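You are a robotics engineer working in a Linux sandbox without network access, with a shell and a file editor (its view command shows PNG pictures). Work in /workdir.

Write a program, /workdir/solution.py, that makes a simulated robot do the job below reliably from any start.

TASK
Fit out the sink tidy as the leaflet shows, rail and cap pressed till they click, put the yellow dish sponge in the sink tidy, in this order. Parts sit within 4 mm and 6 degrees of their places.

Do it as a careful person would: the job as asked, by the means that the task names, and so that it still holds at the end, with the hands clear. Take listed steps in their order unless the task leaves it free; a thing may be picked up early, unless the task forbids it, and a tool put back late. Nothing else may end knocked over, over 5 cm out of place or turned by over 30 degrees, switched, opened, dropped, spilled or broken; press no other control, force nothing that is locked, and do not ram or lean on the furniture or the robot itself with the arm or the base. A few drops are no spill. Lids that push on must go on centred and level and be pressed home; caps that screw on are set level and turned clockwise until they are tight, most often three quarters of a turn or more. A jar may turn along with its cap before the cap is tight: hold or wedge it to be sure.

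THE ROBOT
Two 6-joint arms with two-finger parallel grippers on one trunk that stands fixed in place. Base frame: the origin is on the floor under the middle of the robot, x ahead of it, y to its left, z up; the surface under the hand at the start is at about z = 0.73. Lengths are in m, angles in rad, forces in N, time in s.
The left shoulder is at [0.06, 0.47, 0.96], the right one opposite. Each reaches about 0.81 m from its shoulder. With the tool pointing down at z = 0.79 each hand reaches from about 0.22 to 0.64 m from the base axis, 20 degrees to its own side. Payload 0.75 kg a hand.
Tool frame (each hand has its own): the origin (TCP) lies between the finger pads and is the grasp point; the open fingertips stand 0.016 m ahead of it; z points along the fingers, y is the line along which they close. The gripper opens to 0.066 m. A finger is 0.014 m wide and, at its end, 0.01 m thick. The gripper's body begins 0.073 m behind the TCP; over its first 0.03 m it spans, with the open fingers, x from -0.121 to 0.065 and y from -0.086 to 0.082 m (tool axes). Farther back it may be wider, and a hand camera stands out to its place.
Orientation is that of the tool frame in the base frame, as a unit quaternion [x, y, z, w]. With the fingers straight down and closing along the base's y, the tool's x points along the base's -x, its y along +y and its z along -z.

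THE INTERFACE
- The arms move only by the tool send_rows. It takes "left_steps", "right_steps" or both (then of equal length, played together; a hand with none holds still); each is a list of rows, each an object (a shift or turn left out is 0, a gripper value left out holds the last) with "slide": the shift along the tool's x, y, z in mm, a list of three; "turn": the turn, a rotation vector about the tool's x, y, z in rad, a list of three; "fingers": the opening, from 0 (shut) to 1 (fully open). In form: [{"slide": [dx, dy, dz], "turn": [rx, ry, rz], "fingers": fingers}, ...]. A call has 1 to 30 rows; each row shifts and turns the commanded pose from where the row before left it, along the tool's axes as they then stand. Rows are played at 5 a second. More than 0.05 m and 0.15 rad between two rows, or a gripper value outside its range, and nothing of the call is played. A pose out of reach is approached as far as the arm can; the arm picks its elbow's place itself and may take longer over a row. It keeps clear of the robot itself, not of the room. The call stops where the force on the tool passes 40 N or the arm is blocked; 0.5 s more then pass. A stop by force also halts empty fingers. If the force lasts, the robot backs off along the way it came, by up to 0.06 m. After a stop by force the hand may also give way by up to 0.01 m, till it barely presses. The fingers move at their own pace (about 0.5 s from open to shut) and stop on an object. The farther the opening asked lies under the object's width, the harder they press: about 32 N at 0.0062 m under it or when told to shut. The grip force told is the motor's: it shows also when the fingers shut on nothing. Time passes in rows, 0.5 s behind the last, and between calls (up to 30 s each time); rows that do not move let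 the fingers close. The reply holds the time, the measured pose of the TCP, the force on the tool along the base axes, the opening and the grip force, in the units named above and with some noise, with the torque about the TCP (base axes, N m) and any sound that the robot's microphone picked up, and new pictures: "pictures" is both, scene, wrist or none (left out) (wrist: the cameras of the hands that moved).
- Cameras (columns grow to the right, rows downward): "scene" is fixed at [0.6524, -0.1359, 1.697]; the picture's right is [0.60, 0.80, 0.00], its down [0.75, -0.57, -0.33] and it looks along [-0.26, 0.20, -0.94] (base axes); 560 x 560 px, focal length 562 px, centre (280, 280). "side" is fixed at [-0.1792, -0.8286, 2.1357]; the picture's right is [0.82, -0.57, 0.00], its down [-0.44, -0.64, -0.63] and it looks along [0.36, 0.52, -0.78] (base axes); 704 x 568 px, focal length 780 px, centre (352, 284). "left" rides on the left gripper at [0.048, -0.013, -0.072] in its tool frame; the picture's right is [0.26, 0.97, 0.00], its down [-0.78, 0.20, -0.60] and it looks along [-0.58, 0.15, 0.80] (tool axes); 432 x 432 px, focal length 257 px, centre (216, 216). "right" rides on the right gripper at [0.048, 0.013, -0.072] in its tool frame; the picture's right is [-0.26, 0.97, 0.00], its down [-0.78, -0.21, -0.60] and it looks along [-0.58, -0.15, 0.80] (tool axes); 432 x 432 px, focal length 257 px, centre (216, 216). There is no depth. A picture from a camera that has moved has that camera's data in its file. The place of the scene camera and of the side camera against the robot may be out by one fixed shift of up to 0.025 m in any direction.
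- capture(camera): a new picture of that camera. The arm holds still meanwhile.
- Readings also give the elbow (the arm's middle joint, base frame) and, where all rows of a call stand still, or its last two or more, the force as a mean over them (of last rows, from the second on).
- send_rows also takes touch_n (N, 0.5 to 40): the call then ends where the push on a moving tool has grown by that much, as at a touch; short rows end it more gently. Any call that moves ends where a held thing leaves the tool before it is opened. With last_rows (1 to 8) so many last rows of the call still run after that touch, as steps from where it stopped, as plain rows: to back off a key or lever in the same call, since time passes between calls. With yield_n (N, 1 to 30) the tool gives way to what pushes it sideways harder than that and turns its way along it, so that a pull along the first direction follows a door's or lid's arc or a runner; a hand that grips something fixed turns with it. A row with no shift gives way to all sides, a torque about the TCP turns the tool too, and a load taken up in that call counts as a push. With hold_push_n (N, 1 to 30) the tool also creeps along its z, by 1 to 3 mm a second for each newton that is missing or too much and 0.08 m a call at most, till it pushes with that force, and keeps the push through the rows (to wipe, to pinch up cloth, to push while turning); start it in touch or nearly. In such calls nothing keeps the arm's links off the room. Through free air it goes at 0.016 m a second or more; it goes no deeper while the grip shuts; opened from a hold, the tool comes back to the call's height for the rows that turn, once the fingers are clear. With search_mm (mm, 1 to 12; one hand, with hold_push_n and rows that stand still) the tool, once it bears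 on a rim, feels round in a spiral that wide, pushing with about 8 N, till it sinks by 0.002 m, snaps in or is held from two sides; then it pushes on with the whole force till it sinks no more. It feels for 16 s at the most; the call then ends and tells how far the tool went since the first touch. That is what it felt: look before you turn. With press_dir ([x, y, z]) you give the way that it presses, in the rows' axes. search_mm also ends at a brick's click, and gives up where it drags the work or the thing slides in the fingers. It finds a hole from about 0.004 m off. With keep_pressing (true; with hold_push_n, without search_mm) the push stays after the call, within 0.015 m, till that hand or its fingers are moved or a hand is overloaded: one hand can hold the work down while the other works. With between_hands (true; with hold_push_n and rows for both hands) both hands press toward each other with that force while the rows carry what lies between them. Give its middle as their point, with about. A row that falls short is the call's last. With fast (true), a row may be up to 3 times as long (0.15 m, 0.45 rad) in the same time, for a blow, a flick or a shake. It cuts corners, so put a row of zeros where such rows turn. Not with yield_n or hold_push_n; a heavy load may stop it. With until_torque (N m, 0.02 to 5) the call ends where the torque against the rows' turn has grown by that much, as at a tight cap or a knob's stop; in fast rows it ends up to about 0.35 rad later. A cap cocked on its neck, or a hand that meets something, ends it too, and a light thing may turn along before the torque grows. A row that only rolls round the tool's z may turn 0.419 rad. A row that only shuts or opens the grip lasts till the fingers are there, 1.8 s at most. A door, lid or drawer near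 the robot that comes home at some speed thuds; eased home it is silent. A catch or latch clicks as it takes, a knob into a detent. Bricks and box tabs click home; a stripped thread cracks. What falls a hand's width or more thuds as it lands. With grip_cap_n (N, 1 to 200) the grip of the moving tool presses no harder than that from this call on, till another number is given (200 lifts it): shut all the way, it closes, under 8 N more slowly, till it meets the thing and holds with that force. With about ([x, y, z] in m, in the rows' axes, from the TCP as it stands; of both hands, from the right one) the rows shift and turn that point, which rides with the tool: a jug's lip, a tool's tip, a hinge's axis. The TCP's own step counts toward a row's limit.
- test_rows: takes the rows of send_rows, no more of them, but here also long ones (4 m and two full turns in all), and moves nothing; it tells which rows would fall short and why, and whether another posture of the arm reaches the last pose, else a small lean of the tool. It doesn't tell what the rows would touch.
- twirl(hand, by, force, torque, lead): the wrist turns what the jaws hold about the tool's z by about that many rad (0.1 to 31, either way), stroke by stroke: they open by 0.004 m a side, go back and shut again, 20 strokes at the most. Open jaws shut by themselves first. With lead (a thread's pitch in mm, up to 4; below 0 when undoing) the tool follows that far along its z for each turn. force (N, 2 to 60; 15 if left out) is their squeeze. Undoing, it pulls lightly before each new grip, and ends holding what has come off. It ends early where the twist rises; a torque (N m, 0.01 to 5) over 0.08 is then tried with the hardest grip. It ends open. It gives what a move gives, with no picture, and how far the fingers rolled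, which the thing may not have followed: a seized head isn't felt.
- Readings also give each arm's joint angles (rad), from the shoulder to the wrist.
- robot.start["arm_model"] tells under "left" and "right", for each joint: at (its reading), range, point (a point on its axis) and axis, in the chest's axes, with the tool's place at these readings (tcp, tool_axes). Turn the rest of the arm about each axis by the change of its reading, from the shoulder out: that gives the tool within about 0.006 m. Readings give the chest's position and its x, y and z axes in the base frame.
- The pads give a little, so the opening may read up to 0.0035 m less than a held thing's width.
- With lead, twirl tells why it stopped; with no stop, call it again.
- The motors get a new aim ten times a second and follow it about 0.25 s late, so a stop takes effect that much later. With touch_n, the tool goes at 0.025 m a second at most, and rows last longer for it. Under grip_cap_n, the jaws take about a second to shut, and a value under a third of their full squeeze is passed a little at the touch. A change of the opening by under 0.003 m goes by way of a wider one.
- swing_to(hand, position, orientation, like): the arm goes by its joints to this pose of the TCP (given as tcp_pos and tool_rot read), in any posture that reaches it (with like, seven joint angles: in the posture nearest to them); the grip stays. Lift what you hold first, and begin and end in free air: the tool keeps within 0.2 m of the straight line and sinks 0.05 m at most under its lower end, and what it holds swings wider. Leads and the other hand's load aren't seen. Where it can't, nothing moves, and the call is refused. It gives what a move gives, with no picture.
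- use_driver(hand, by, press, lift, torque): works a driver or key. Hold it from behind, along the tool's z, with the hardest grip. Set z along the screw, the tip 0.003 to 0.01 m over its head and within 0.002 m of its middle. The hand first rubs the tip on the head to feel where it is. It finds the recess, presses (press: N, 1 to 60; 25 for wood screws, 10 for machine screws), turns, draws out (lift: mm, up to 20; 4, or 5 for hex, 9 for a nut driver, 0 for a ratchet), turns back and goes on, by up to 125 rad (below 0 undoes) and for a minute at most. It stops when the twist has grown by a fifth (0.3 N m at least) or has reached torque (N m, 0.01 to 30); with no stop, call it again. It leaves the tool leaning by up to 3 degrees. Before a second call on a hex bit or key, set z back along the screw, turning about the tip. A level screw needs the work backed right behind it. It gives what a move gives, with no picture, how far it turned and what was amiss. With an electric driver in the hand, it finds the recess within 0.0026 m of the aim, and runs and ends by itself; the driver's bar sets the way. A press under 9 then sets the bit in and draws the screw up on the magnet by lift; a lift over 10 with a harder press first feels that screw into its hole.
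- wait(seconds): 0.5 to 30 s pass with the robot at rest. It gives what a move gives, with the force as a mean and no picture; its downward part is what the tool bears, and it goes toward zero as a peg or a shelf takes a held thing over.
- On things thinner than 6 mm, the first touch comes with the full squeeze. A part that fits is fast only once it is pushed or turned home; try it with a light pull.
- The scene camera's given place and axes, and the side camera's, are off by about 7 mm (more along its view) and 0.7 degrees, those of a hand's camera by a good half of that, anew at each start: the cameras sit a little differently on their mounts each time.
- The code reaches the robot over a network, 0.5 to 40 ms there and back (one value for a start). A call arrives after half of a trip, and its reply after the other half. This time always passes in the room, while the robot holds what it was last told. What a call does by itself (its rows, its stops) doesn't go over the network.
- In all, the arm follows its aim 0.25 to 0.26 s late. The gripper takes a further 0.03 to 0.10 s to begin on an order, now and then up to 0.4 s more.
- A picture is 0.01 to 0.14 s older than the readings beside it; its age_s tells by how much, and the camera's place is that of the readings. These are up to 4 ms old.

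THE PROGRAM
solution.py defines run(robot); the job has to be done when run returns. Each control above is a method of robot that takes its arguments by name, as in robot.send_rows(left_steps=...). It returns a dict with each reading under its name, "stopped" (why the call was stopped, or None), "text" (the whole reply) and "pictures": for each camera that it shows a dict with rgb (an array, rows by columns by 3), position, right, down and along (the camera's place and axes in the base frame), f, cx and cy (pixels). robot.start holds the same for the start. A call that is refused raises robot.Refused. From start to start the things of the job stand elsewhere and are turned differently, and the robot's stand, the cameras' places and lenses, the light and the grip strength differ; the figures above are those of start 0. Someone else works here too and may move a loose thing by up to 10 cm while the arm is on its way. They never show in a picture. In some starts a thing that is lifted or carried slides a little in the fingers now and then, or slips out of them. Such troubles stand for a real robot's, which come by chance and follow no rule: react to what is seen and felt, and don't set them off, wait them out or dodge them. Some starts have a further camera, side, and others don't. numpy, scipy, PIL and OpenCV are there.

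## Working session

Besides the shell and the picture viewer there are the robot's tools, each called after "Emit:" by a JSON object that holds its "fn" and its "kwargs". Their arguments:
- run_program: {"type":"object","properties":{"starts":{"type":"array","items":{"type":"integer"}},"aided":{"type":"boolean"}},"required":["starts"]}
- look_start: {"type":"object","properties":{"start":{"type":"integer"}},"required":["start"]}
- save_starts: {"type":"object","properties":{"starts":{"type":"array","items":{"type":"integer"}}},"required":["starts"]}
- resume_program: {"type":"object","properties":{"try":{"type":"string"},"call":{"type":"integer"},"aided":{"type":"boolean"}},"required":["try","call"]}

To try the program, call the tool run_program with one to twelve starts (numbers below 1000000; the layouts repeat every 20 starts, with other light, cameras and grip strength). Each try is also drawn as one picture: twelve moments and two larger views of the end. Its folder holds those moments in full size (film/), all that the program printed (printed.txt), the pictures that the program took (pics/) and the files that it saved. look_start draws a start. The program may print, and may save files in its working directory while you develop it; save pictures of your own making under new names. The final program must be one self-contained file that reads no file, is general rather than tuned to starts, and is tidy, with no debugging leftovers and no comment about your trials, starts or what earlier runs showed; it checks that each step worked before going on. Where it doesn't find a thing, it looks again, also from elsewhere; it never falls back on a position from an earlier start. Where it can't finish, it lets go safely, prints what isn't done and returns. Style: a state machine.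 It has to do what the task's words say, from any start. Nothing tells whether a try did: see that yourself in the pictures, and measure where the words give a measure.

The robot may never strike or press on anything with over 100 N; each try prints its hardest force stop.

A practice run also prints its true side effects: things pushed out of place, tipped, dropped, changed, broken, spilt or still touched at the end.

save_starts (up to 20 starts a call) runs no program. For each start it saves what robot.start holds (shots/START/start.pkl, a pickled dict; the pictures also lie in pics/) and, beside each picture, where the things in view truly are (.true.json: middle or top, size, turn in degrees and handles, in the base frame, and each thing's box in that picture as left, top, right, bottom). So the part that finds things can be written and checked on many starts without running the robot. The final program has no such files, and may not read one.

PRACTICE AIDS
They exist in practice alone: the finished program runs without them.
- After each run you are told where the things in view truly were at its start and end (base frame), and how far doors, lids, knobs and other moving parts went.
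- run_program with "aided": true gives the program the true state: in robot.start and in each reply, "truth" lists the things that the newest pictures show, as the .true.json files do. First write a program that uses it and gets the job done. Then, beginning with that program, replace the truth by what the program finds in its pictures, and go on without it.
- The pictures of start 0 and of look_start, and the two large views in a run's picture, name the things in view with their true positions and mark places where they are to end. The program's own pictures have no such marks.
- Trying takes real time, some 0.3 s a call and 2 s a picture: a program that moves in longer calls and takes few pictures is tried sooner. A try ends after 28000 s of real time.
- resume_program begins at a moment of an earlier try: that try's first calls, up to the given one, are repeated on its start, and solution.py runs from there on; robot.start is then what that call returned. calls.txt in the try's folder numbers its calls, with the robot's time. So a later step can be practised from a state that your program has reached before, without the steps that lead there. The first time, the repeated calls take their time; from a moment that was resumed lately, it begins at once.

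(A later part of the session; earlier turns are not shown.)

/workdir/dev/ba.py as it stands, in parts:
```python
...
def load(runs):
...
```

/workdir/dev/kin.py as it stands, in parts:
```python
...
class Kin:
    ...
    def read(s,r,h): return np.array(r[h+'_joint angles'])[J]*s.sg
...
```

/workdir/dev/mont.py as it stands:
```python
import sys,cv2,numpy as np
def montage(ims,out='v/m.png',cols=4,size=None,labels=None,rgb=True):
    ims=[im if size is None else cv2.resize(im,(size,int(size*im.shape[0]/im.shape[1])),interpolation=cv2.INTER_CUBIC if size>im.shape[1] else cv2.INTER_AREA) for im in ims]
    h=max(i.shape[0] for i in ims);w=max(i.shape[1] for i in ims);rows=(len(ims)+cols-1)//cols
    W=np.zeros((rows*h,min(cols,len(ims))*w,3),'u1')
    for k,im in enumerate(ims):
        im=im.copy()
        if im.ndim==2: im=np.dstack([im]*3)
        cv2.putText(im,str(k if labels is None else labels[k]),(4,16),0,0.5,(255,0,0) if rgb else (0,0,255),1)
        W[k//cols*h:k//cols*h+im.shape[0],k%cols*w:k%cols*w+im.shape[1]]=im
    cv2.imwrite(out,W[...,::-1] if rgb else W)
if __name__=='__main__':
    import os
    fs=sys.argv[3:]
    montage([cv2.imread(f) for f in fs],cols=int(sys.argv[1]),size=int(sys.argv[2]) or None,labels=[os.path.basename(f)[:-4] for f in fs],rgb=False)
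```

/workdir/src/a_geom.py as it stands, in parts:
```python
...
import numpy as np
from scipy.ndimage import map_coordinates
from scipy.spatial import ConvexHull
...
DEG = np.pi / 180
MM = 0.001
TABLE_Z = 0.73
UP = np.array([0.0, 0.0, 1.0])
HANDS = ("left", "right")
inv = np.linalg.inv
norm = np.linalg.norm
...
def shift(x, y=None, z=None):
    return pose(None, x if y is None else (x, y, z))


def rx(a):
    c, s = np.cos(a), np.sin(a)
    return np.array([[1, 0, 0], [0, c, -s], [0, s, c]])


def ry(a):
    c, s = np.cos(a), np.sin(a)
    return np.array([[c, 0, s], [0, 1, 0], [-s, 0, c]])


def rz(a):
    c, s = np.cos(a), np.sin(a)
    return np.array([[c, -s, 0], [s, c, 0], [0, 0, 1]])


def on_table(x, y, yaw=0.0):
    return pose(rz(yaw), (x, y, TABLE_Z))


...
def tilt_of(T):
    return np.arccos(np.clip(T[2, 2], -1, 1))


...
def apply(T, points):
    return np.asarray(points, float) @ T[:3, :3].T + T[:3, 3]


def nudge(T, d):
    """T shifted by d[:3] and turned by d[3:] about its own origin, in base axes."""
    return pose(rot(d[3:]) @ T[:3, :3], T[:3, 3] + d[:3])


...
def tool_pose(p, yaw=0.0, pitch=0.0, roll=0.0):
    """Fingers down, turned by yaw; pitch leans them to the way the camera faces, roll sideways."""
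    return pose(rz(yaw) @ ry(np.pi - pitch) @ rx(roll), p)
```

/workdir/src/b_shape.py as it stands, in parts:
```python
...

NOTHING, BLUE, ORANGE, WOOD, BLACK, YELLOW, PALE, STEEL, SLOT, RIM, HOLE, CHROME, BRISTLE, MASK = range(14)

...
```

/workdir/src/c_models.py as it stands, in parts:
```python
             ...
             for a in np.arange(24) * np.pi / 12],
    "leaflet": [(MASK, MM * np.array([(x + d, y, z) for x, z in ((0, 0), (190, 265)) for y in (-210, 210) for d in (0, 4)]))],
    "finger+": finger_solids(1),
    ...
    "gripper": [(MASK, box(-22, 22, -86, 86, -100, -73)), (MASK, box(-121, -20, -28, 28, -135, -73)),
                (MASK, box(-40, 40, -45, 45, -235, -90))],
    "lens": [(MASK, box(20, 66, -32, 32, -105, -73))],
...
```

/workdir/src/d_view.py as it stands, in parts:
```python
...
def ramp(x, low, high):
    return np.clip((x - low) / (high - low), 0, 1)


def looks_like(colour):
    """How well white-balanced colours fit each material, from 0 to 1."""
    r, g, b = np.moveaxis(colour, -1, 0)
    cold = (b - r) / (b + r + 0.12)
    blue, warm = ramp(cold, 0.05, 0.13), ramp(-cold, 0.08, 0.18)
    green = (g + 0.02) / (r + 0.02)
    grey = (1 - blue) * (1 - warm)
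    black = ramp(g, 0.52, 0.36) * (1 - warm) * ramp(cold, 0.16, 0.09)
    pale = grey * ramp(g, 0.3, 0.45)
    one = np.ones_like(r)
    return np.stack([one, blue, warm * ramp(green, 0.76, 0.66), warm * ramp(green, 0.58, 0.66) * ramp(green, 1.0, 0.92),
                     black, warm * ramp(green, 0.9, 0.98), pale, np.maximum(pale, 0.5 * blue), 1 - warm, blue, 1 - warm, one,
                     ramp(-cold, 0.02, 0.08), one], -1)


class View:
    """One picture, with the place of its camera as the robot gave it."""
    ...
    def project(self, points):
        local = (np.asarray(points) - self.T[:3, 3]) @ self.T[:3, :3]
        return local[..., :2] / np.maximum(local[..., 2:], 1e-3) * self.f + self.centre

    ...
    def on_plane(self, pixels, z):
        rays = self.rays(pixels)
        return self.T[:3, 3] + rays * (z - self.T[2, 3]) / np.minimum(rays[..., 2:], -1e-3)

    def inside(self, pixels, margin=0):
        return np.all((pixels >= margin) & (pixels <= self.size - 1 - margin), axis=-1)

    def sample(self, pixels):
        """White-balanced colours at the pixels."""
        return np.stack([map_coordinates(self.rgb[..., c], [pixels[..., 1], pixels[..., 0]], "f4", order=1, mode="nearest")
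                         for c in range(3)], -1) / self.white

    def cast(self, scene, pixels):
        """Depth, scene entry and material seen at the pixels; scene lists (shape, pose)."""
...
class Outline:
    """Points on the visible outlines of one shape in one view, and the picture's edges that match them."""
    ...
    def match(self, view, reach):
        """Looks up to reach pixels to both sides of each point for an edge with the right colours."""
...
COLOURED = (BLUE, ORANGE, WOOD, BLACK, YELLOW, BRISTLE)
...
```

View /workdir/v/m.png

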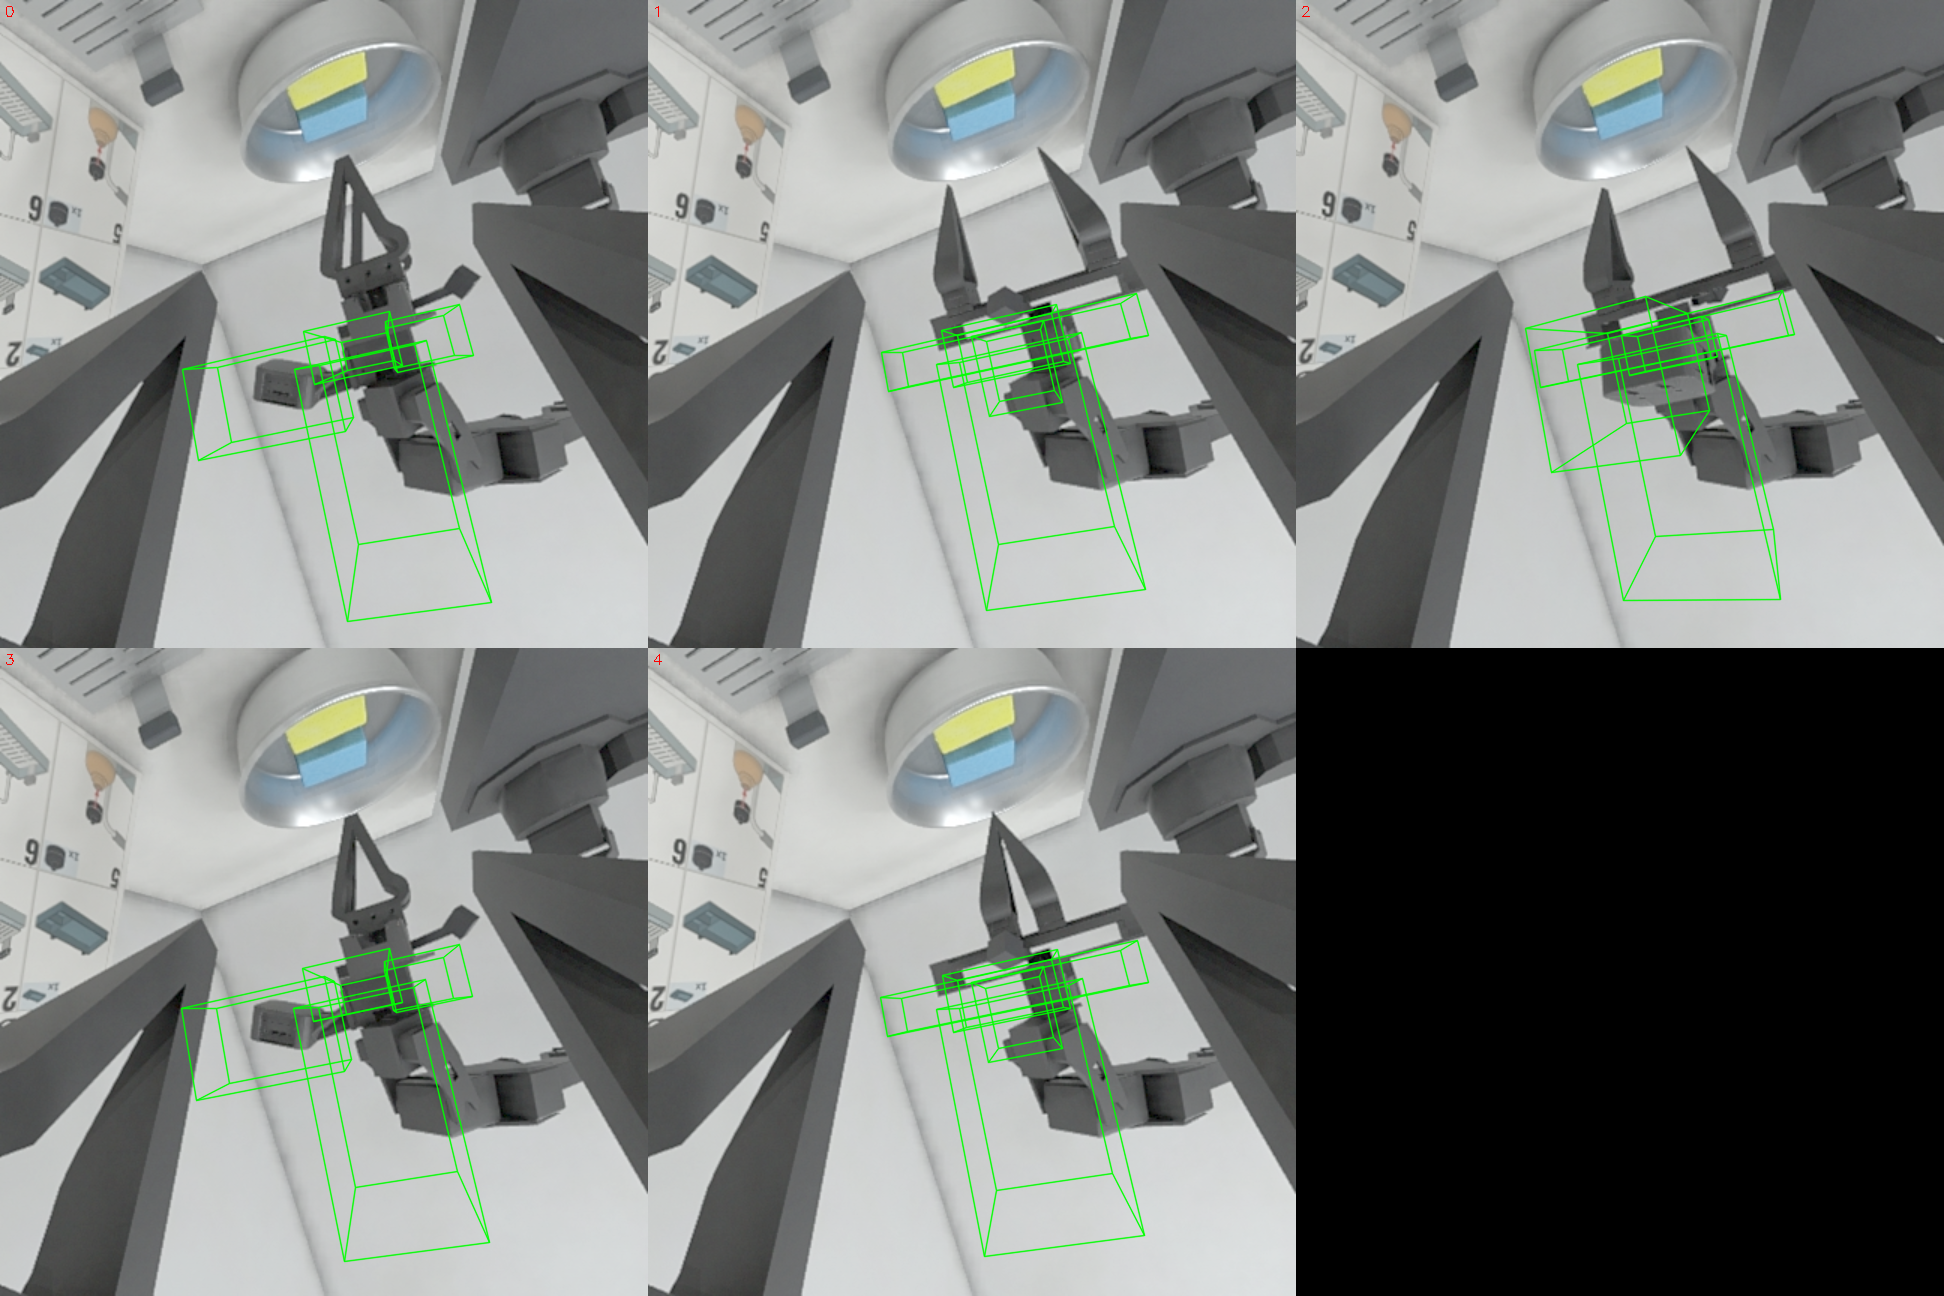

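```bash
cd /workdir && sed -i 's/(MASK, box(-40, 40, -45, 45, -235, -90))/(MASK, box(-30, 30, -38, 38, -225, -90))/' src/c_models.py && cat > dev/g1.py <<'E'
import pickle,cv2,numpy as np
from mont import montage
montage([pickle.load(open(f'shots/{s}/start.pkl','rb'))['pictures']['scene']['rgb'] for s in (1,2,4,5,7,10,13,14,16,17,18,19)],cols=4,size=480,labels=(1,2,4,5,7,10,13,14,16,17,18,19))
E
./py dev/g1.py
```

```text
(no output)
```

View /workdir/v/m.png

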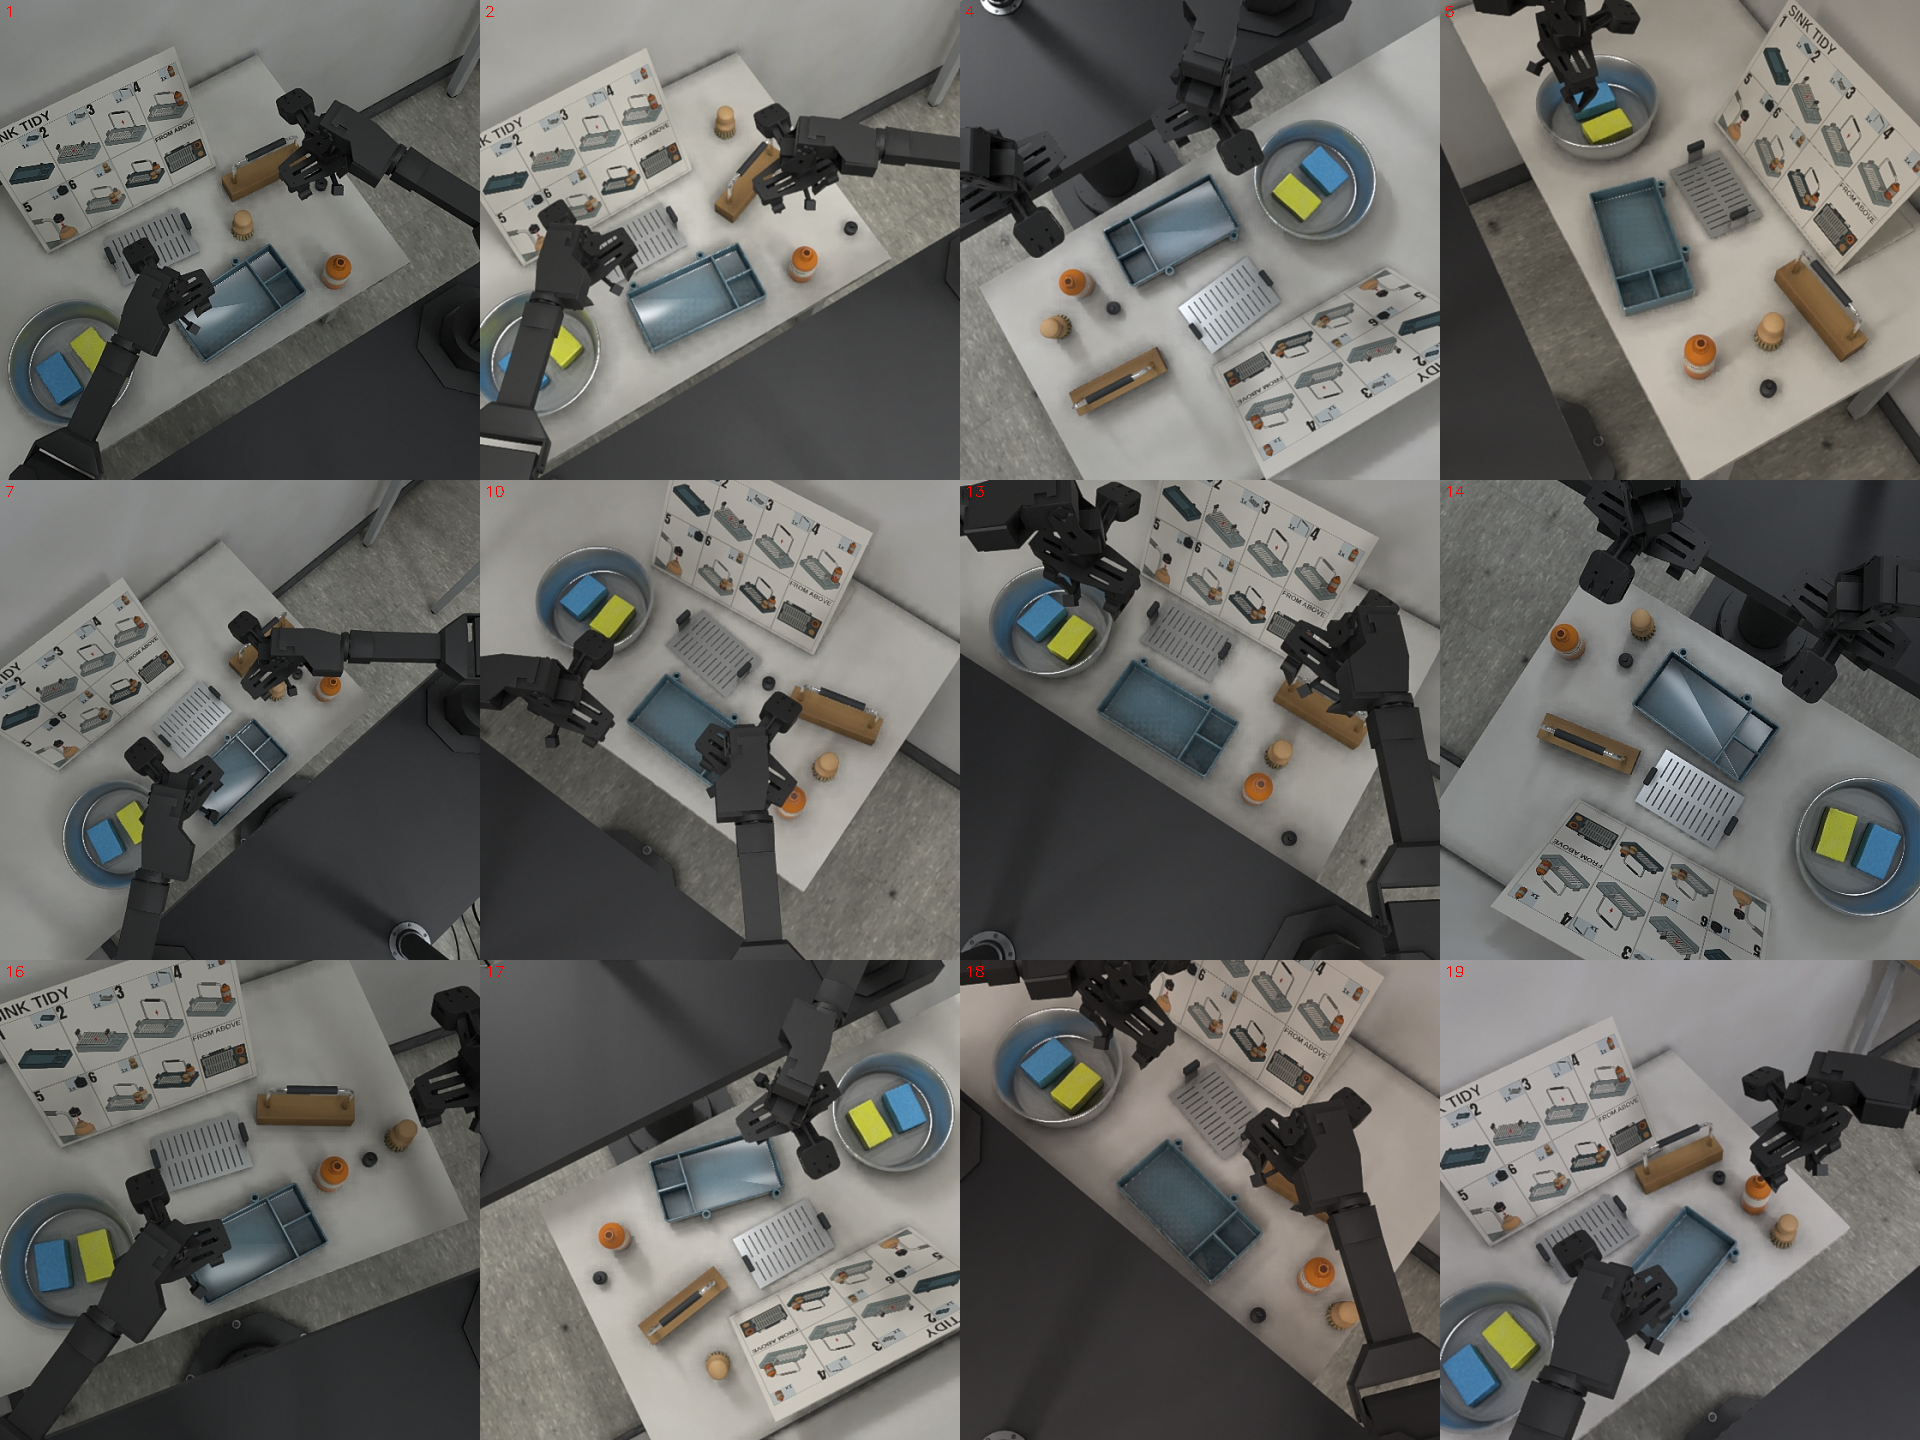

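```bash
cd /workdir && cat > src/e_kin.py <<'E'
# ---------------------------------------------------------------- arm geometry

UPPER_ARM, ELBOW_BEND, FOREARM, WRIST = np.hypot(0.3, 0.06), np.arctan2(0.06, 0.3), 0.3, 0.1997
LOWEST_JOINTS = np.array([-2.0, -1.0, 0.5, -1.9, 0.25, -2.9])
HIGHEST_JOINTS = np.array([2.0, 1.15, 2.6, 1.9, 2.1, 2.9])
FLANGE = ry(np.pi / 2)
SHOULDER = {"left": np.array([0.06, 0.47, 0.96]), "right": np.array([0.06, -0.47, 0.96])}


def links(hand, q):
    """Poses of upper arm, forearm and tool at these joint angles, and the tool's Jacobian."""
    upper = pose(rz(q[0]) @ ry(q[1] + ELBOW_BEND), SHOULDER[hand])
    fore = pose(rz(q[0]) @ ry(q[1] + q[2] - np.pi / 2), upper[:3, 3] + UPPER_ARM * upper[:3, 2])
    wrist = fore[:3, 3] + FOREARM * fore[:3, 0]
    R = fore[:3, :3] @ rx(q[3]) @ ry(q[4])
    tool = pose(R @ rx(q[5]) @ FLANGE, wrist + WRIST * R[:, 0])
    axes = np.array([UP, upper[:3, 1], upper[:3, 1], fore[:3, 0], R[:, 1], R[:, 0]])
    pivots = np.array([upper[:3, 3], upper[:3, 3], fore[:3, 3], wrist, wrist, wrist])
    return upper, fore, tool, np.vstack([np.cross(axes, tool[:3, 3] - pivots).T, axes.T])


def forward(hand, q):
    return links(hand, q)[2]


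def backward(hand, T):
    """Joint angles for a tool pose; out of reach the arm is stretched towards it."""
    wrist = T[:3, 3] - WRIST * T[:3, 2] - SHOULDER[hand]
    d = np.clip(norm(wrist), 0.05, UPPER_ARM + FOREARM - 1e-5)
    waist = np.arctan2(wrist[1], wrist[0])
    lift = np.arccos(wrist[2] / norm(wrist)) - np.arccos((UPPER_ARM ** 2 + d ** 2 - FOREARM ** 2) / (2 * UPPER_ARM * d))
    elbow = np.pi - np.arccos((UPPER_ARM ** 2 + FOREARM ** 2 - d ** 2) / (2 * UPPER_ARM * FOREARM))
    M = (rz(waist) @ ry(lift + elbow - np.pi / 2)).T @ T[:3, :3] @ FLANGE.T
    return np.array([waist, lift - ELBOW_BEND, elbow + ELBOW_BEND, np.arctan2(M[1, 0], -M[2, 0]),
                     np.arccos(np.clip(M[0, 0], -1, 1)), np.arctan2(M[0, 1], M[0, 2])])


def room_in_joints(q):
    return min((q - LOWEST_JOINTS).min(), (HIGHEST_JOINTS - q).min())


def read_pose(reply, hand):
    return pose(Rotation.from_quat(reply[hand + "_tool_rot"]).as_matrix(), reply[hand + "_tcp_pos"])


E
cat > src/f_belief.py <<'E'
# ---------------------------------------------------------------- what is believed about the world

def spread(shift_mm, turn_deg):
    return np.r_[np.broadcast_to(shift_mm, 3) * MM, np.broadcast_to(turn_deg, 3) * DEG]


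def lever(p):
    """How a nudge of a frame moves a frame fixed to it at the offset p."""
    A = np.eye(6)
    A[:3, 3:] = np.cross(p, np.eye(3))
    return A


def both(R):
    return np.kron(np.eye(2), R)


class Belief:
    """One Kalman filter over the arms' flaws, the cameras' mounts and the poses of all things.

    Every frame hangs on a parent: the table (None), a hand, or another thing.
    """

    def __init__(self, start):
        self.parent, self.local, self.slot, self.P = {}, {}, {}, np.zeros((0, 0))
        self.joints, self.width, self.offsets, self.mount = {}, {}, {}, {}
        self.things, self.whites = [], {}
        self.take(start)
        for hand in HANDS:
            self.offsets[hand] = np.zeros(6)
            self.reserve(hand + " joints", np.full(6, 0.035))
            self.hang(hand + " base", None, on_table(0.4, 0), spread(3, 0.3))
            self.hang(hand, None, np.eye(4), spread(2, 0.3))
            self.mount[hand] = inv(read_pose(start, hand)) @ View(hand, start["pictures"][hand]).given
            self.hang(hand + " camera", hand, self.mount[hand], spread(2.5, 0.3))
            usual = backward(hand, tool_pose((0.42, SHOULDER[hand][1] / 3, 0.82)))
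            J = self.tool(hand, usual)[1][:3]
            self.refine(lambda k: [(J, np.zeros(3), np.full(3, 0.007 ** -2))], 1)
        for name, picture in start["pictures"].items():
            if name not in HANDS:
                self.hang(name + " camera", None, View(name, picture).given, spread(16, 0.6))

    def take(self, reply):
        """Notes the arms' readings; each move leaves the tool a little less certain."""
        for hand in HANDS:
            q = backward(hand, read_pose(reply, hand))
            if hand in self.slot:
                self.loosen(hand, spread(0.35, 0.09) * np.sqrt(min(1, abs(q - self.joints[hand]).max() / 0.1)))
            self.joints[hand], self.width[hand] = q, reply[hand + "_width"]

    def view(self, name, picture):
        view = View(name, picture)
        self.whites.setdefault(name, []).append(view.white)
        view.white = np.median(self.whites[name], axis=0)
        if name in HANDS:
            self.joints[name] = backward(name, view.given @ inv(self.mount[name]))
        view.T = self.pose(name + " camera")
        return view

    def reserve(self, name, sigma):
        if name not in self.slot:
            self.slot[name] = slice(len(self.P), len(self.P) + 6)
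            self.P = np.pad(self.P, (0, 6))
        self.P[self.slot[name]] = self.P[:, self.slot[name]] = 0
        self.loosen(name, sigma)

    def loosen(self, name, sigma):
        self.P[self.slot[name], self.slot[name]] += np.diag(np.square(sigma))

    def hang(self, name, parent, local, sigma):
        self.parent[name], self.local[name] = parent, local.copy()
        self.reserve(name, sigma)
        if name in SHAPES and name not in self.things:
            self.things.append(name)

    def rehang(self, name, parent):
        """Gives a thing another parent and keeps what is known of its pose."""
        T, J = self.locate(name)
        frame, K = self.locate(parent)
        A = np.eye(len(self.P))
        A[self.slot[name]] = both(frame[:3, :3].T) @ (J - lever(T[:3, 3] - frame[:3, 3]) @ K)
        self.P = A @ self.P @ A.T
        self.parent[name], self.local[name] = parent, inv(frame) @ T

    def forget(self, name):
        if name in self.things:
            self.things.remove(name)

    def tool(self, hand, q):
        """The true tool pose at read joint angles, and its Jacobian."""
        base = self.local[hand + " base"]
        frame = base @ inv(on_table(0.4, 0))
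        _, _, T, arm = links(hand, q + self.offsets[hand])
        T, J = frame @ T, np.zeros((6, len(self.P)))
        J[:, self.slot[hand + " joints"]] = both(frame[:3, :3]) @ arm
        J[:, self.slot[hand + " base"]] = lever(T[:3, 3] - base[:3, 3])
        J[:, self.slot[hand]] = both(T[:3, :3])
        return T @ self.local[hand], J

    def joints_for(self, hand, T):
        """The readings at which the tool truly has this pose."""
        frame = self.local[hand + " base"] @ inv(on_table(0.4, 0))
        return backward(hand, inv(frame) @ T @ inv(self.local[hand])) - self.offsets[hand]

    def locate(self, name):
        """A frame's pose in the base frame, and how it changes with the filter's state."""
        if name is None:
            return np.eye(4), np.zeros((6, len(self.P)))
        if name in HANDS:
            return self.tool(name, self.joints[name])
        frame, J = self.locate(self.parent[name])
        T = frame @ self.local[name]
        J = lever(T[:3, 3] - frame[:3, 3]) @ J
        J[:, self.slot[name]] += both(frame[:3, :3])
        return T, J

    def pose(self, name):
        return self.locate(name)[0]

    def doubt(self, name, other=None, point=(0, 0, 0)):
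        """The largest standard deviation of a point of one frame against another frame."""
        (T, J), (frame, K) = self.locate(name), self.locate(other)
        p = apply(T, point)
        D = (lever(p - T[:3, 3]) @ J - lever(p - frame[:3, 3]) @ K)[:3]
        return np.sqrt(np.linalg.eigvalsh(D @ self.P @ D.T)[-1])

    def robot_parts(self, hand):
        T, half = self.pose(hand), self.width[hand] / 2
        upper, fore, _, _ = links(hand, self.joints[hand] + self.offsets[hand])
        parts = {"finger+": T @ shift(0, half, 0), "finger-": T @ shift(0, -half, 0), "gripper": T, "lens": T,
                 "forearm": fore, "upper arm": upper}
        return {(hand, part): (SHAPES[part], T) for part, T in parts.items()}

    def scene(self, view):
        """Everything that a camera may see, as name: (shape, pose)."""
        scene = {name: (SHAPES[name], self.pose(name)) for name in self.things}
        for hand in HANDS:
            scene.update({key: part for key, part in self.robot_parts(hand).items()
                          if hand != view.name or "finger" in key[1]})
        return scene

    def refine(self, measure, rounds):
        """An iterated update; measure(k) lists (Jacobian, residual, weight) at the present estimate."""
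        prior, moved = inv(self.P), np.zeros(len(self.P))
        for k in range(rounds):
            H, b = prior.copy(), -prior @ moved
            for J, residual, weight in measure(k):
                H += J.T @ (weight[:, None] * J)
                b += J.T @ (weight * residual)
            step = np.linalg.solve(H, b)
            moved += step
            self.local = {name: nudge(T, step[self.slot[name]]) for name, T in self.local.items()}
            self.offsets = {hand: q + step[self.slot[hand + " joints"]] for hand, q in self.offsets.items()}
        self.P = inv(H)
        self.P = (self.P + self.P.T) / 2

    def pixel_jacobian(self, view, frame, points, normals):
        """How points riding on a frame move along the normals in a picture."""
        (T, J), (camera, K) = self.locate(frame), self.locate(view.name + " camera")
        flat = (view.project(points) - view.centre) / view.f
        g = np.c_[normals, -(flat * normals).sum(1)] * (view.f / view.depth(points))[:, None] @ camera[:3, :3].T
        return np.c_[g, np.cross(points - T[:3, 3], g)] @ J - np.c_[g, np.cross(points - camera[:3, 3], g)] @ K

    def pin(self, view, name, seen):
        """Draws the estimate towards the rough pose at which a search saw a thing in a view."""
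        shape = SHAPES[name]
        local = np.repeat(shape.middle + 0.5 * shape.radius * np.array([[1, 0, 0], [-1, 0, 0], [0, 1, 0], [0, -1, 0]]), 2, 0)
        targets, normals = view.project(apply(seen, local)), np.tile(np.eye(2), (4, 1))

        def measure(k):
            view.T = self.pose(view.name + " camera")
            points = apply(self.pose(name), local)
            offsets = ((targets - view.project(points)) * normals).sum(1)
            return [(self.pixel_jacobian(view, name, points, normals), offsets, np.full(8, 2.5 ** -2))]
        self.refine(measure, 3)
        view.T = self.pose(view.name + " camera")

    def fit(self, views, names):
        """Fits the outlines of the named things; tells for each (points in sight, share that match)."""
        reach, outlines = {}, {}

        def measure(k):
            for view in views:
                view.T = self.pose(view.name + " camera")
                scene = self.scene(view)
                for key in names:
                    outline = Outline(view, list(scene.values()), list(scene).index(key))
                    if len(outline.pixel) < 6:
                        continue
                    points = apply(scene[key][1], outline.local)
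                    J = self.pixel_jacobian(view, key if key in SHAPES else key[0], points, outline.normal)
                    if (view, key) not in reach:
                        reach[view, key] = min(2 + 3 * np.sqrt(((J @ self.P) * J).sum(1).max()), 24)
                    r = max(2.5, reach[view, key] * 0.6 ** k * (k < FIT_ROUNDS - 1))
                    outlines[view, key] = outline.match(view, r)
                    weight = outline.quality / (1 + (outline.offset / max(0.6, r / 3)) ** 2)
                    weight *= np.where(np.isin(outline.inner, FAINT), 0.3, 1) * ((outline.inner != SLOT) | (r < 5))
                    yield J, outline.offset, weight / max(0.35, r / 7) ** 2 / (1 + weight.sum() / 25)
        self.refine(measure, FIT_ROUNDS)
        for view in views:
            view.T = self.pose(view.name + " camera")
            view.outlines = {key: outline for (seen_in, key), outline in outlines.items() if seen_in is view}
        agreed = {key: np.concatenate([[]] + [v.outlines[key].agreed() for v in views if key in v.outlines]) for key in names}
        return {key: (len(a), a.mean()) for key, a in agreed.items() if len(a)}

    def observe(self, views, names):
        """Fits the things that are where they were thought to be; returns these, and those that are not."""
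        names, missed = [name for name in names if name in self.things], set()
        before = self.local, self.offsets, self.P
        while True:
            support = self.fit(views, names)
            worst = min(support, key=lambda name: support[name][1], default=None)
            if worst is None or support[worst][1] >= MIN_SUPPORT:
                return {name for name in support if support[name][0] >= 15}, missed
            self.local, self.offsets, self.P = before
            names.remove(worst)
            if support[worst][0] >= 15:
                missed.add(worst)


FIT_ROUNDS = 6
MIN_SUPPORT = 0.45
FAINT = (CHROME, BRISTLE, RIM, STEEL)


E
cat > src/g_find.py <<'E'
# ---------------------------------------------------------------- searching a picture for a thing

WORK_AREA = ((0.14, 0.82), (-0.62, 0.62))
TELLTALE = {"tidy": BLUE, "grid": BLACK, "rail": BLACK, "block": WOOD, "bottle": ORANGE, "cap": BLACK, "brush": WOOD,
            "sponge": YELLOW, "other sponge": BLUE, "bowl": CHROME, "leaflet": INK}
ROUND = ("bottle", "cap", "brush", "bowl")


class Stencil:
    """Points within and just around a thing's telltale colour, as it rests in a given way."""

    def __init__(self, name, rest):
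        shape, cell = SHAPES[name], 1.5 * MM
        points = apply(rest, shape.points)
        self.margin = {"tidy": 7, "block": 5, "sponge": 5, "other sponge": 5, "bowl": 5, "leaflet": 8}.get(name, 3) * MM
        low, high = points.min(0) - 3 * self.margin, points.max(0) + 3 * self.margin
        x, y = np.mgrid[low[0]:high[0]:cell, low[1]:high[1]:cell]
        rays = np.c_[x.ravel(), y.ravel(), np.full(x.size, -5.0)]
        depth, solid = shape.cast(apply(inv(rest), 5 * UP), rays @ rest[:3, :3])
        mask = (np.isfinite(depth) & (shape.material[solid] == TELLTALE[name])).reshape(x.shape)
        z = np.where(mask, 5 - 5 * depth.reshape(x.shape), 0)
        inward = distance_transform_edt(mask) * cell
        outward, nearest = distance_transform_edt(~mask, return_indices=True)
        edge = min(self.margin, 0.7 * inward.max())
        within = evenly(np.argwhere((inward >= edge) & (inward <= 2 * edge + cell)))
        around = evenly(np.argwhere(abs(outward * cell - 1.4 * self.margin) < cell / 2))
        within, around = tuple(within.T), tuple(around.T)
        closest = tuple(nearest[:, around[0], around[1]])
        self.within = np.c_[x[within], y[within], z[within]]
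        self.top = np.c_[x[around], y[around], maximum_filter(z, 9)[closest]]
        self.normal = np.c_[x[around] - x[closest], y[around] - y[closest]]
        coloured = points[shape.edges[shape.material[shape.owner] == TELLTALE[name]].ravel()]
        self.foot = self.top[:, 2] if name in ("bowl", "leaflet") else np.full(len(self.top), coloured[:, 2].min())


def evenly(items, count=48):
    return items[np.random.default_rng(0).permutation(len(items))[np.arange(count) % len(items)]]


def cue(view, scene, name):
    """How much each pixel speaks for the named thing, leaving out what other things explain."""
    material, colour = TELLTALE[name], view.rgb / view.white.astype("f4")
    if material == CHROME:
        grey = cv2.GaussianBlur(colour[..., 1], (0, 0), 0.8)
        fits = ramp(np.hypot(*np.gradient(grey)), 0.01, 0.06)
    else:
        fits = looks_like(colour)[..., material]
    fits = np.ascontiguousarray(fits, "f4")
    for key, (shape, T) in scene.items():
        if key != name:
            for k in np.flatnonzero(np.isin(shape.material, (material, MASK, INK))):
                points = apply(T, shape.points[np.unique(shape.edges[shape.owner == k])])
                if view.depth(points).min() > 0.005:
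                    cv2.fillConvexPoly(fits, cv2.convexHull(view.project(points).round().astype("i4")), 0.3)
    return np.pad(fits, 1, constant_values=0.3)


def search(view, fits, name, rest, area, count=3):
    """The best few (score, pose) of a thing resting in a given way within an area of the table."""
    stencil = Stencil(name, rest)

    def lookup(points):
        pixels = np.clip(view.project(points).round().astype(int) + 1, 0, view.size + 1)
        return fits[pixels[..., 1], pixels[..., 0]]
    anchor = stencil.within[0]
    spots = np.mgrid[area[0][0]:area[0][1]:0.8 * stencil.margin, area[1][0]:area[1][1]:0.8 * stencil.margin].reshape(2, -1).T
    spots = np.c_[spots, np.full(len(spots), TABLE_Z + anchor[2])]
    upright = tilt_of(rest) < 0.1
    turns = np.arange(0, np.pi if upright else 2 * np.pi, stencil.margin / SHAPES[name].radius)
    turns = [0.0] if upright and name in ROUND else np.arange(-0.3, 0.3, 0.04) if name == "leaflet" else turns
    spots = spots if name in ("bowl", "leaflet") else spots[lookup(spots) > 0.5]
    found = []
    for yaw in turns:
        R = rz(yaw)
        origins, score = spots - R @ anchor, np.zeros(len(spots))
        for k in range(0, 48, 8):
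            part = slice(k, k + 8)
            around = origins[:, None] + stencil.top[part] @ R.T
            facing = (view.T[:2, 3] - origins[:, :2]) @ (stencil.normal[part] @ R[:2, :2].T).T > 0
            around[..., 2] = np.where(facing, TABLE_Z + stencil.foot[part], around[..., 2])
            score += (lookup(origins[:, None] + stencil.within[part] @ R.T) - lookup(around)).sum(1)
            keep = score > 0.2 * (k + 4)
            origins, score = origins[keep], score[keep]
        found += [(score[i] / 48, pose(R, origins[i]) @ rest) for i in np.argsort(-score)[:20]]
    best = []
    for score, T in sorted(found, key=lambda f: -f[0]):
        if len(best) < count and all(norm(T[:3, 3] - other[:3, 3]) > 0.025 for _, other in best):
            best.append((score, T))
    return best


E
python3 - <<'E'
import re
p='/workdir/src/a_geom.py';s=open(p).read()
s=s.replace("from scipy.ndimage import map_coordinates","from scipy.ndimage import distance_transform_edt, map_coordinates, maximum_filter");open(p,'w').write(s)
p='/workdir/src/b_shape.py';s=open(p).read()
s=s.replace("BRISTLE, MASK = range(14)","BRISTLE, INK, MASK = range(15)");open(p,'w').write(s)
p='/workdir/src/d_view.py';s=open(p).read()
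s=s.replace("ramp(-cold, 0.02, 0.08), one], -1)","ramp(-cold, 0.02, 0.08), ramp(g, 0.85, 0.65), one], -1)")
s=s.replace("""        return self


COLOURED""","""        return self

    def agreed(self):
        \"\"\"For each plainly visible point, whether the picture has its edge where the model has it.\"\"\"
        plain = ~np.isin(self.inner, (BRISTLE, RIM, STEEL))
        return ((self.quality > 0) & (abs(self.offset) < 1.2))[plain]


COLOURED""")
open(p,'w').write(s)
E
cat > dev/lib.py <<'E'
import sys,pickle,json,glob,os,time
sys.path.insert(0,'/workdir/dev')
for f in sorted(glob.glob('/workdir/src/*.py')): exec(compile(open(f).read(),f,'exec'))
from mont import montage
np.set_printoptions(precision=2,suppress=True,linewidth=200)
def truth(s):
    T={};sp={}
    for f in glob.glob(f'/workdir/shots/{s%20}/pics/*.true.json'):
        for t in json.load(open(f))['things']:
            if 'centre' in t and 'yaw' in t: T[t['name']]=on_table(*t['centre'][:2],t['yaw']*DEG)
            if 'corners' in t:
                c=np.array(t['corners']);d=max([c[1]-c[0],c[2]-c[1]],key=norm);sp[t['centre'][1]]=on_table(*t['centre'][:2],np.arctan2(d[1],d[0]))@shift(0,0,.004)
    R=dict(tidy=T['sink tidy']@shift(0,-.008,0),grid=T['drain grid'],bottle=T['soap bottle'],cap=T['soap cap'],brush=T['pot brush'],rail=T['cloth rail']@shift(0,0,.008),block=T['cloth rail'],sponge=sp[min(sp)])
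    if len(sp)>1: R['other sponge']=sp[max(sp)]
    if 'steel bowl' in T: R['bowl']=T['steel bowl']
    if 'leaflet' in T: R['leaflet']=T['leaflet']@pose(rz(np.pi/2))@shift(-.0965,0,0)
    return R
def shot(s): return pickle.load(open(f'/workdir/shots/{s}/start.pkl','rb'))
def wire(im,v,shape,T,z,col=(0,255,0)):
    P=v.project(apply(T,shape.points));d=v.depth(apply(T,shape.points))
    for a,b in shape.edges:
        if min(d[a],d[b])>.02: cv2.line(im,tuple(np.int32((P[a]+.5)*z)),tuple(np.int32((P[b]+.5)*z)),col,1,cv2.LINE_AA)
def draw(v,z=2,gam=.7):
    im=cv2.resize(np.uint8(255*(v.rgb/255.)**gam),None,fx=z,fy=z,interpolation=cv2.INTER_CUBIC)
    for o in getattr(v,'outlines',{}).values():
        for p,q,w in zip(o.pixel,o.target,o.quality):
            P=lambda p:tuple(np.int32(((p+.5)*z-.5)*8))
            if w>0: cv2.line(im,P(p),P(q),(255,255,0),1,cv2.LINE_AA,3)
            cv2.circle(im,P(p),7,(0,255,0) if w>0 else (255,0,0),-1,cv2.LINE_AA,3)
    return im
E
cat > dev/g2.py <<'E'
from lib import *
ims=[];L=[]
for s in (1,2,3,9,11,13,15,16,17):
    st=shot(s);B=Belief(st);tr=truth(s)
    for n in ('tidy','block','bottle','brush'): B.hang(n,None,tr[n],spread((.5,.5,.3),(.1,.1,.4)))
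    for cam in ('scene','side'):
        v=B.view(cam,st['pictures'][cam]);sc=B.scene(v)
        for n in ('tidy','bottle'):
            t=time.time();c=search(v,cue(v,sc,n),n,np.eye(4),WORK_AREA)
            if c and c[0][0]>.5 and norm(c[0][1][:3,3]-tr[n][:3,3])<.07: B.pin(v,n,pose(tr[n][:3,:3],c[0][1][:3,3]))
        t=time.time();print(s,cam,B.fit([v],['tidy','block','bottle','brush']),time.time()-t)
        y,h=np.meshgrid(np.arange(230,-230,-1.),np.arange(345,-15,-1.));a=np.arctan2(265,190)
        P=v.project(apply(tr['leaflet'],MM*np.stack([h*np.cos(a),y,h*np.sin(a)],-1)))
        L.append(cv2.remap(v.rgb,P[...,0].astype('f4'),P[...,1].astype('f4'),cv2.INTER_LINEAR))
        if cam=='scene':
            im=draw(v)
            for n in('bowl','sponge','leaflet'): wire(im,v,SHAPES[n],tr[n],2)
            ims.append(im)
montage(L[:12],cols=4);montage(ims[:4],cols=2,out='v/n.png',size=900)
E
./py dev/g2.py
```

```text
1 scene {'tidy': (43, np.float64(1.0)), 'block': (38, np.float64(0.9736842105263158)), 'bottle': (31, np.float64(0.8387096774193549)), 'brush': (20, np.float64(0.75))} 0.19054603576660156
1 side {'tidy': (66, np.float64(0.9848484848484849)), 'block': (74, np.float64(0.972972972972973)), 'bottle': (42, np.float64(0.9285714285714286)), 'brush': (17, np.float64(1.0))} 0.3221163749694824
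2 scene {'tidy': (79, np.float64(0.8227848101265823)), 'block': (39, np.float64(0.6153846153846154)), 'bottle': (28, np.float64(0.8571428571428571)), 'brush': (17, np.float64(0.7647058823529411))} 0.1736893653869629
2 side {'tidy': (117, np.float64(0.47863247863247865)), 'block': (55, np.float64(0.9636363636363636)), 'bottle': (45, np.float64(0.9555555555555556)), 'brush': (27, np.float64(0.9629629629629629))} 0.3746030330657959
3 scene {'tidy': (74, np.float64(0.9459459459459459)), 'block': (28, np.float64(0.9642857142857143)), 'bottle': (23, np.float64(0.9565217391304348)), 'brush': (14, np.float64(1.0))} 0.21506905555725098
3 side {'tidy': (21, np.float64(0.8095238095238095)), 'block': (25, np.float64(0.92)), 'bottle': (25, np.float64(1.0)), 'brush': (14, np.float64(1.0))} 0.19636130332946777
9 scene {'tidy': (76, np.float64(0.9078947368421053)), 'block': (63, np.float64(0.9523809523809523)), 'bottle': (23, np.float64(0.8695652173913043)), 'brush': (20, np.float64(0.85))} 0.17509222030639648
9 side {'tidy': (120, np.float64(0.875)), 'block': (43, np.float64(0.8837209302325582)), 'bottle': (37, np.float64(0.9459459459459459)), 'brush': (15, np.float64(1.0))} 0.23610305786132812
11 scene {'tidy': (80, np.float64(0.9)), 'block': (65, np.float64(0.9846153846153847)), 'bottle': (32, np.float64(0.90625)), 'brush': (20, np.float64(0.85))} 0.19671010971069336
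11 side {'tidy': (143, np.float64(0.5594405594405595)), 'block': (65, np.float64(0.9384615384615385)), 'bottle': (64, np.float64(0.921875)), 'brush': (29, np.float64(0.8620689655172413))} 0.2619483470916748
13 scene {'tidy': (88, np.float64(0.9431818181818182)), 'block': (28, np.float64(1.0)), 'bottle': (15, np.float64(0.8666666666666667)), 'brush': (16, np.float64(0.8125))} 0.19365620613098145
13 side {'tidy': (174, np.float64(0.5229885057471264)), 'block': (77, np.float64(0.974025974025974)), 'bottle': (54, np.float64(0.9259259259259259)), 'brush': (29, np.float64(1.0))} 0.26995205879211426
15 scene {'tidy': (118, np.float64(0.9576271186440678)), 'block': (52, np.float64(0.75)), 'bottle': (29, np.float64(0.5172413793103449)), 'brush': (4, np.float64(0.75))} 0.20221257209777832
15 side {'tidy': (24, np.float64(0.5)), 'block': (56, np.float64(0.9821428571428571)), 'bottle': (22, np.float64(1.0)), 'brush': (13, np.float64(1.0))} 0.1375889778137207
16 scene {'tidy': (100, np.float64(0.92)), 'block': (65, np.float64(0.8923076923076924)), 'bottle': (30, np.float64(0.6)), 'brush': (18, np.float64(0.8888888888888888))} 0.15728187561035156
16 side {'tidy': (86, np.float64(0.872093023255814)), 'block': (108, np.float64(0.9722222222222222)), 'bottle': (50, np.float64(0.94)), 'brush': (44, np.float64(0.9318181818181818))} 0.1984553337097168
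17 scene {'tidy': (104, np.float64(0.9038461538461539)), 'block': (63, np.float64(1.0)), 'bottle': (12, np.float64(0.8333333333333334)), 'brush': (12, np.float64(1.0))} 0.15750432014465332
17 side {'tidy': (109, np.float64(0.5137614678899083)), 'block': (38, np.float64(0.8157894736842105)), 'bottle': (24, np.float64(0.9166666666666666)), 'brush': (14, np.float64(0.6428571428571429))} 0.3369598388671875
```

View /workdir/v/m.png

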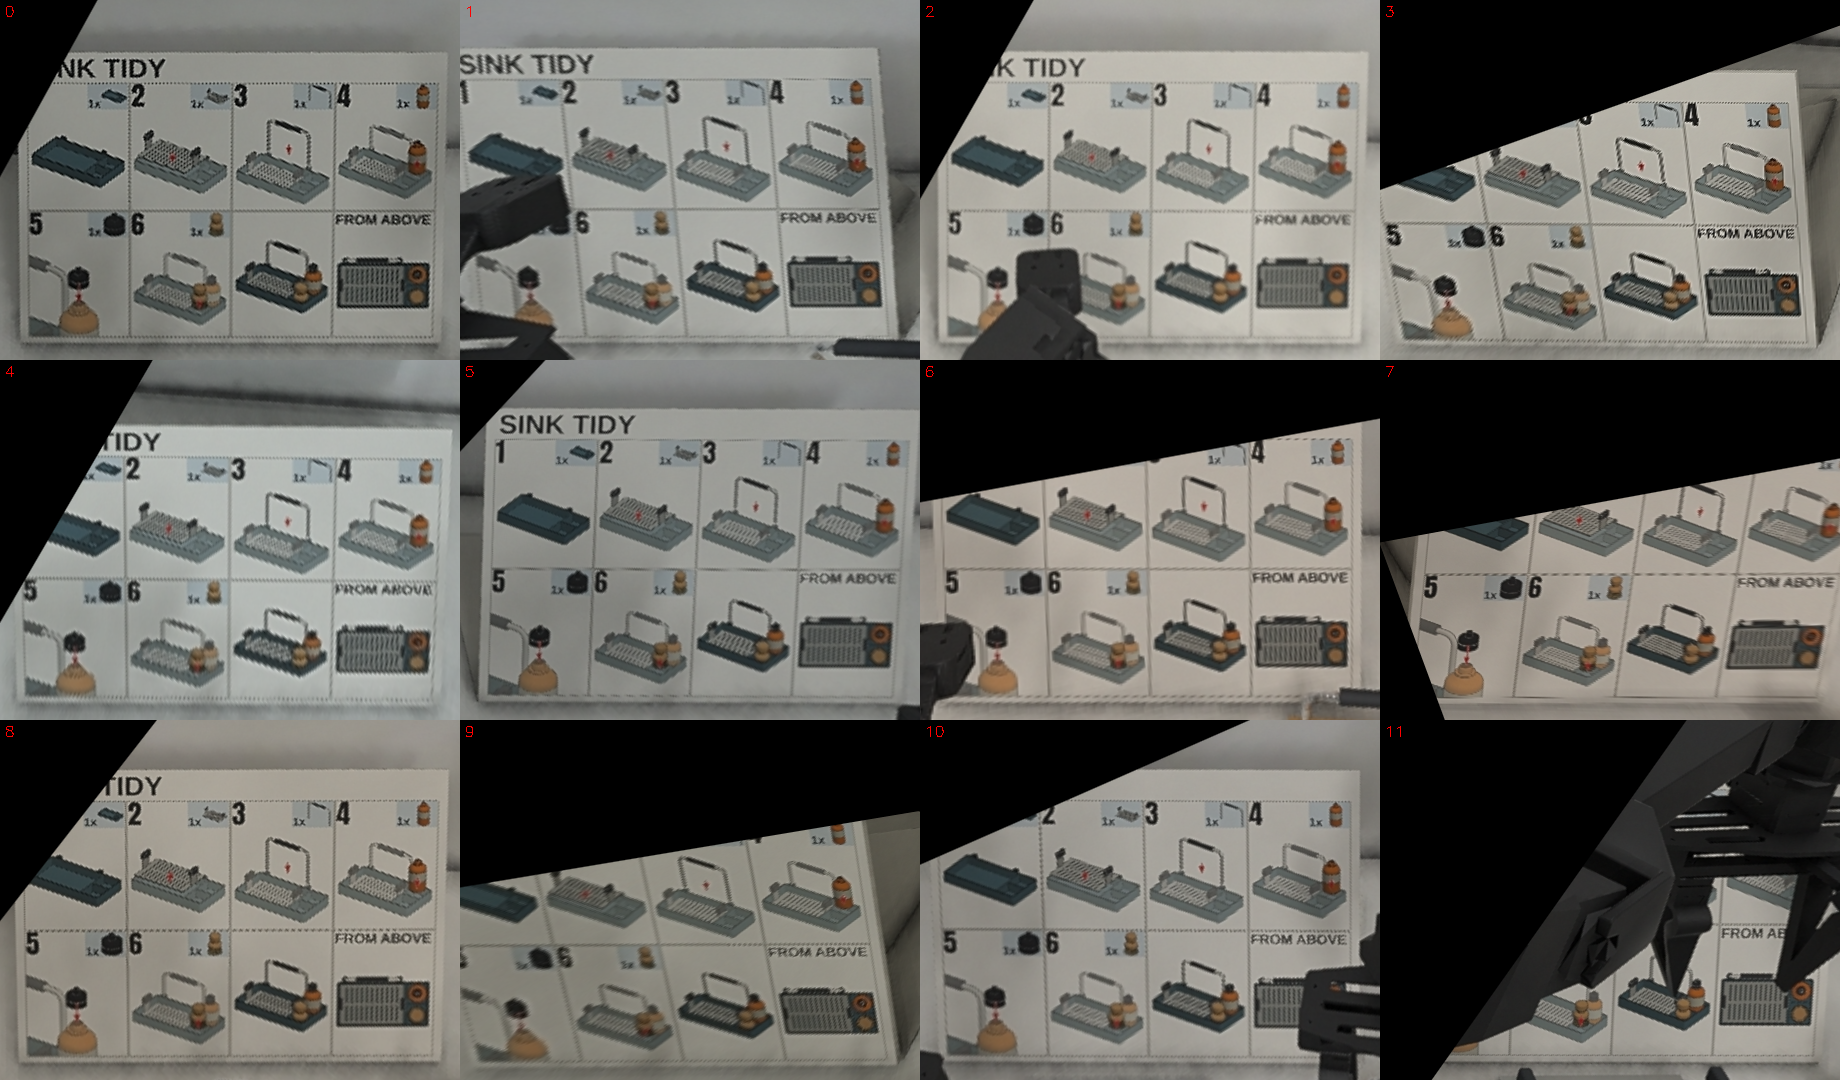

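```bash
cd /workdir && sed -i 's/np.arctan2(265,190)/np.arctan2(265,123.6)/; s/if cam==.scene.:/if s in (2,13):/' dev/g2.py && sed -i 's/((0, 0), (190, 265))/((0, 0), (124, 265))/' src/c_models.py && ./py dev/g2.py >/dev/null
```

```text
(no output)
```

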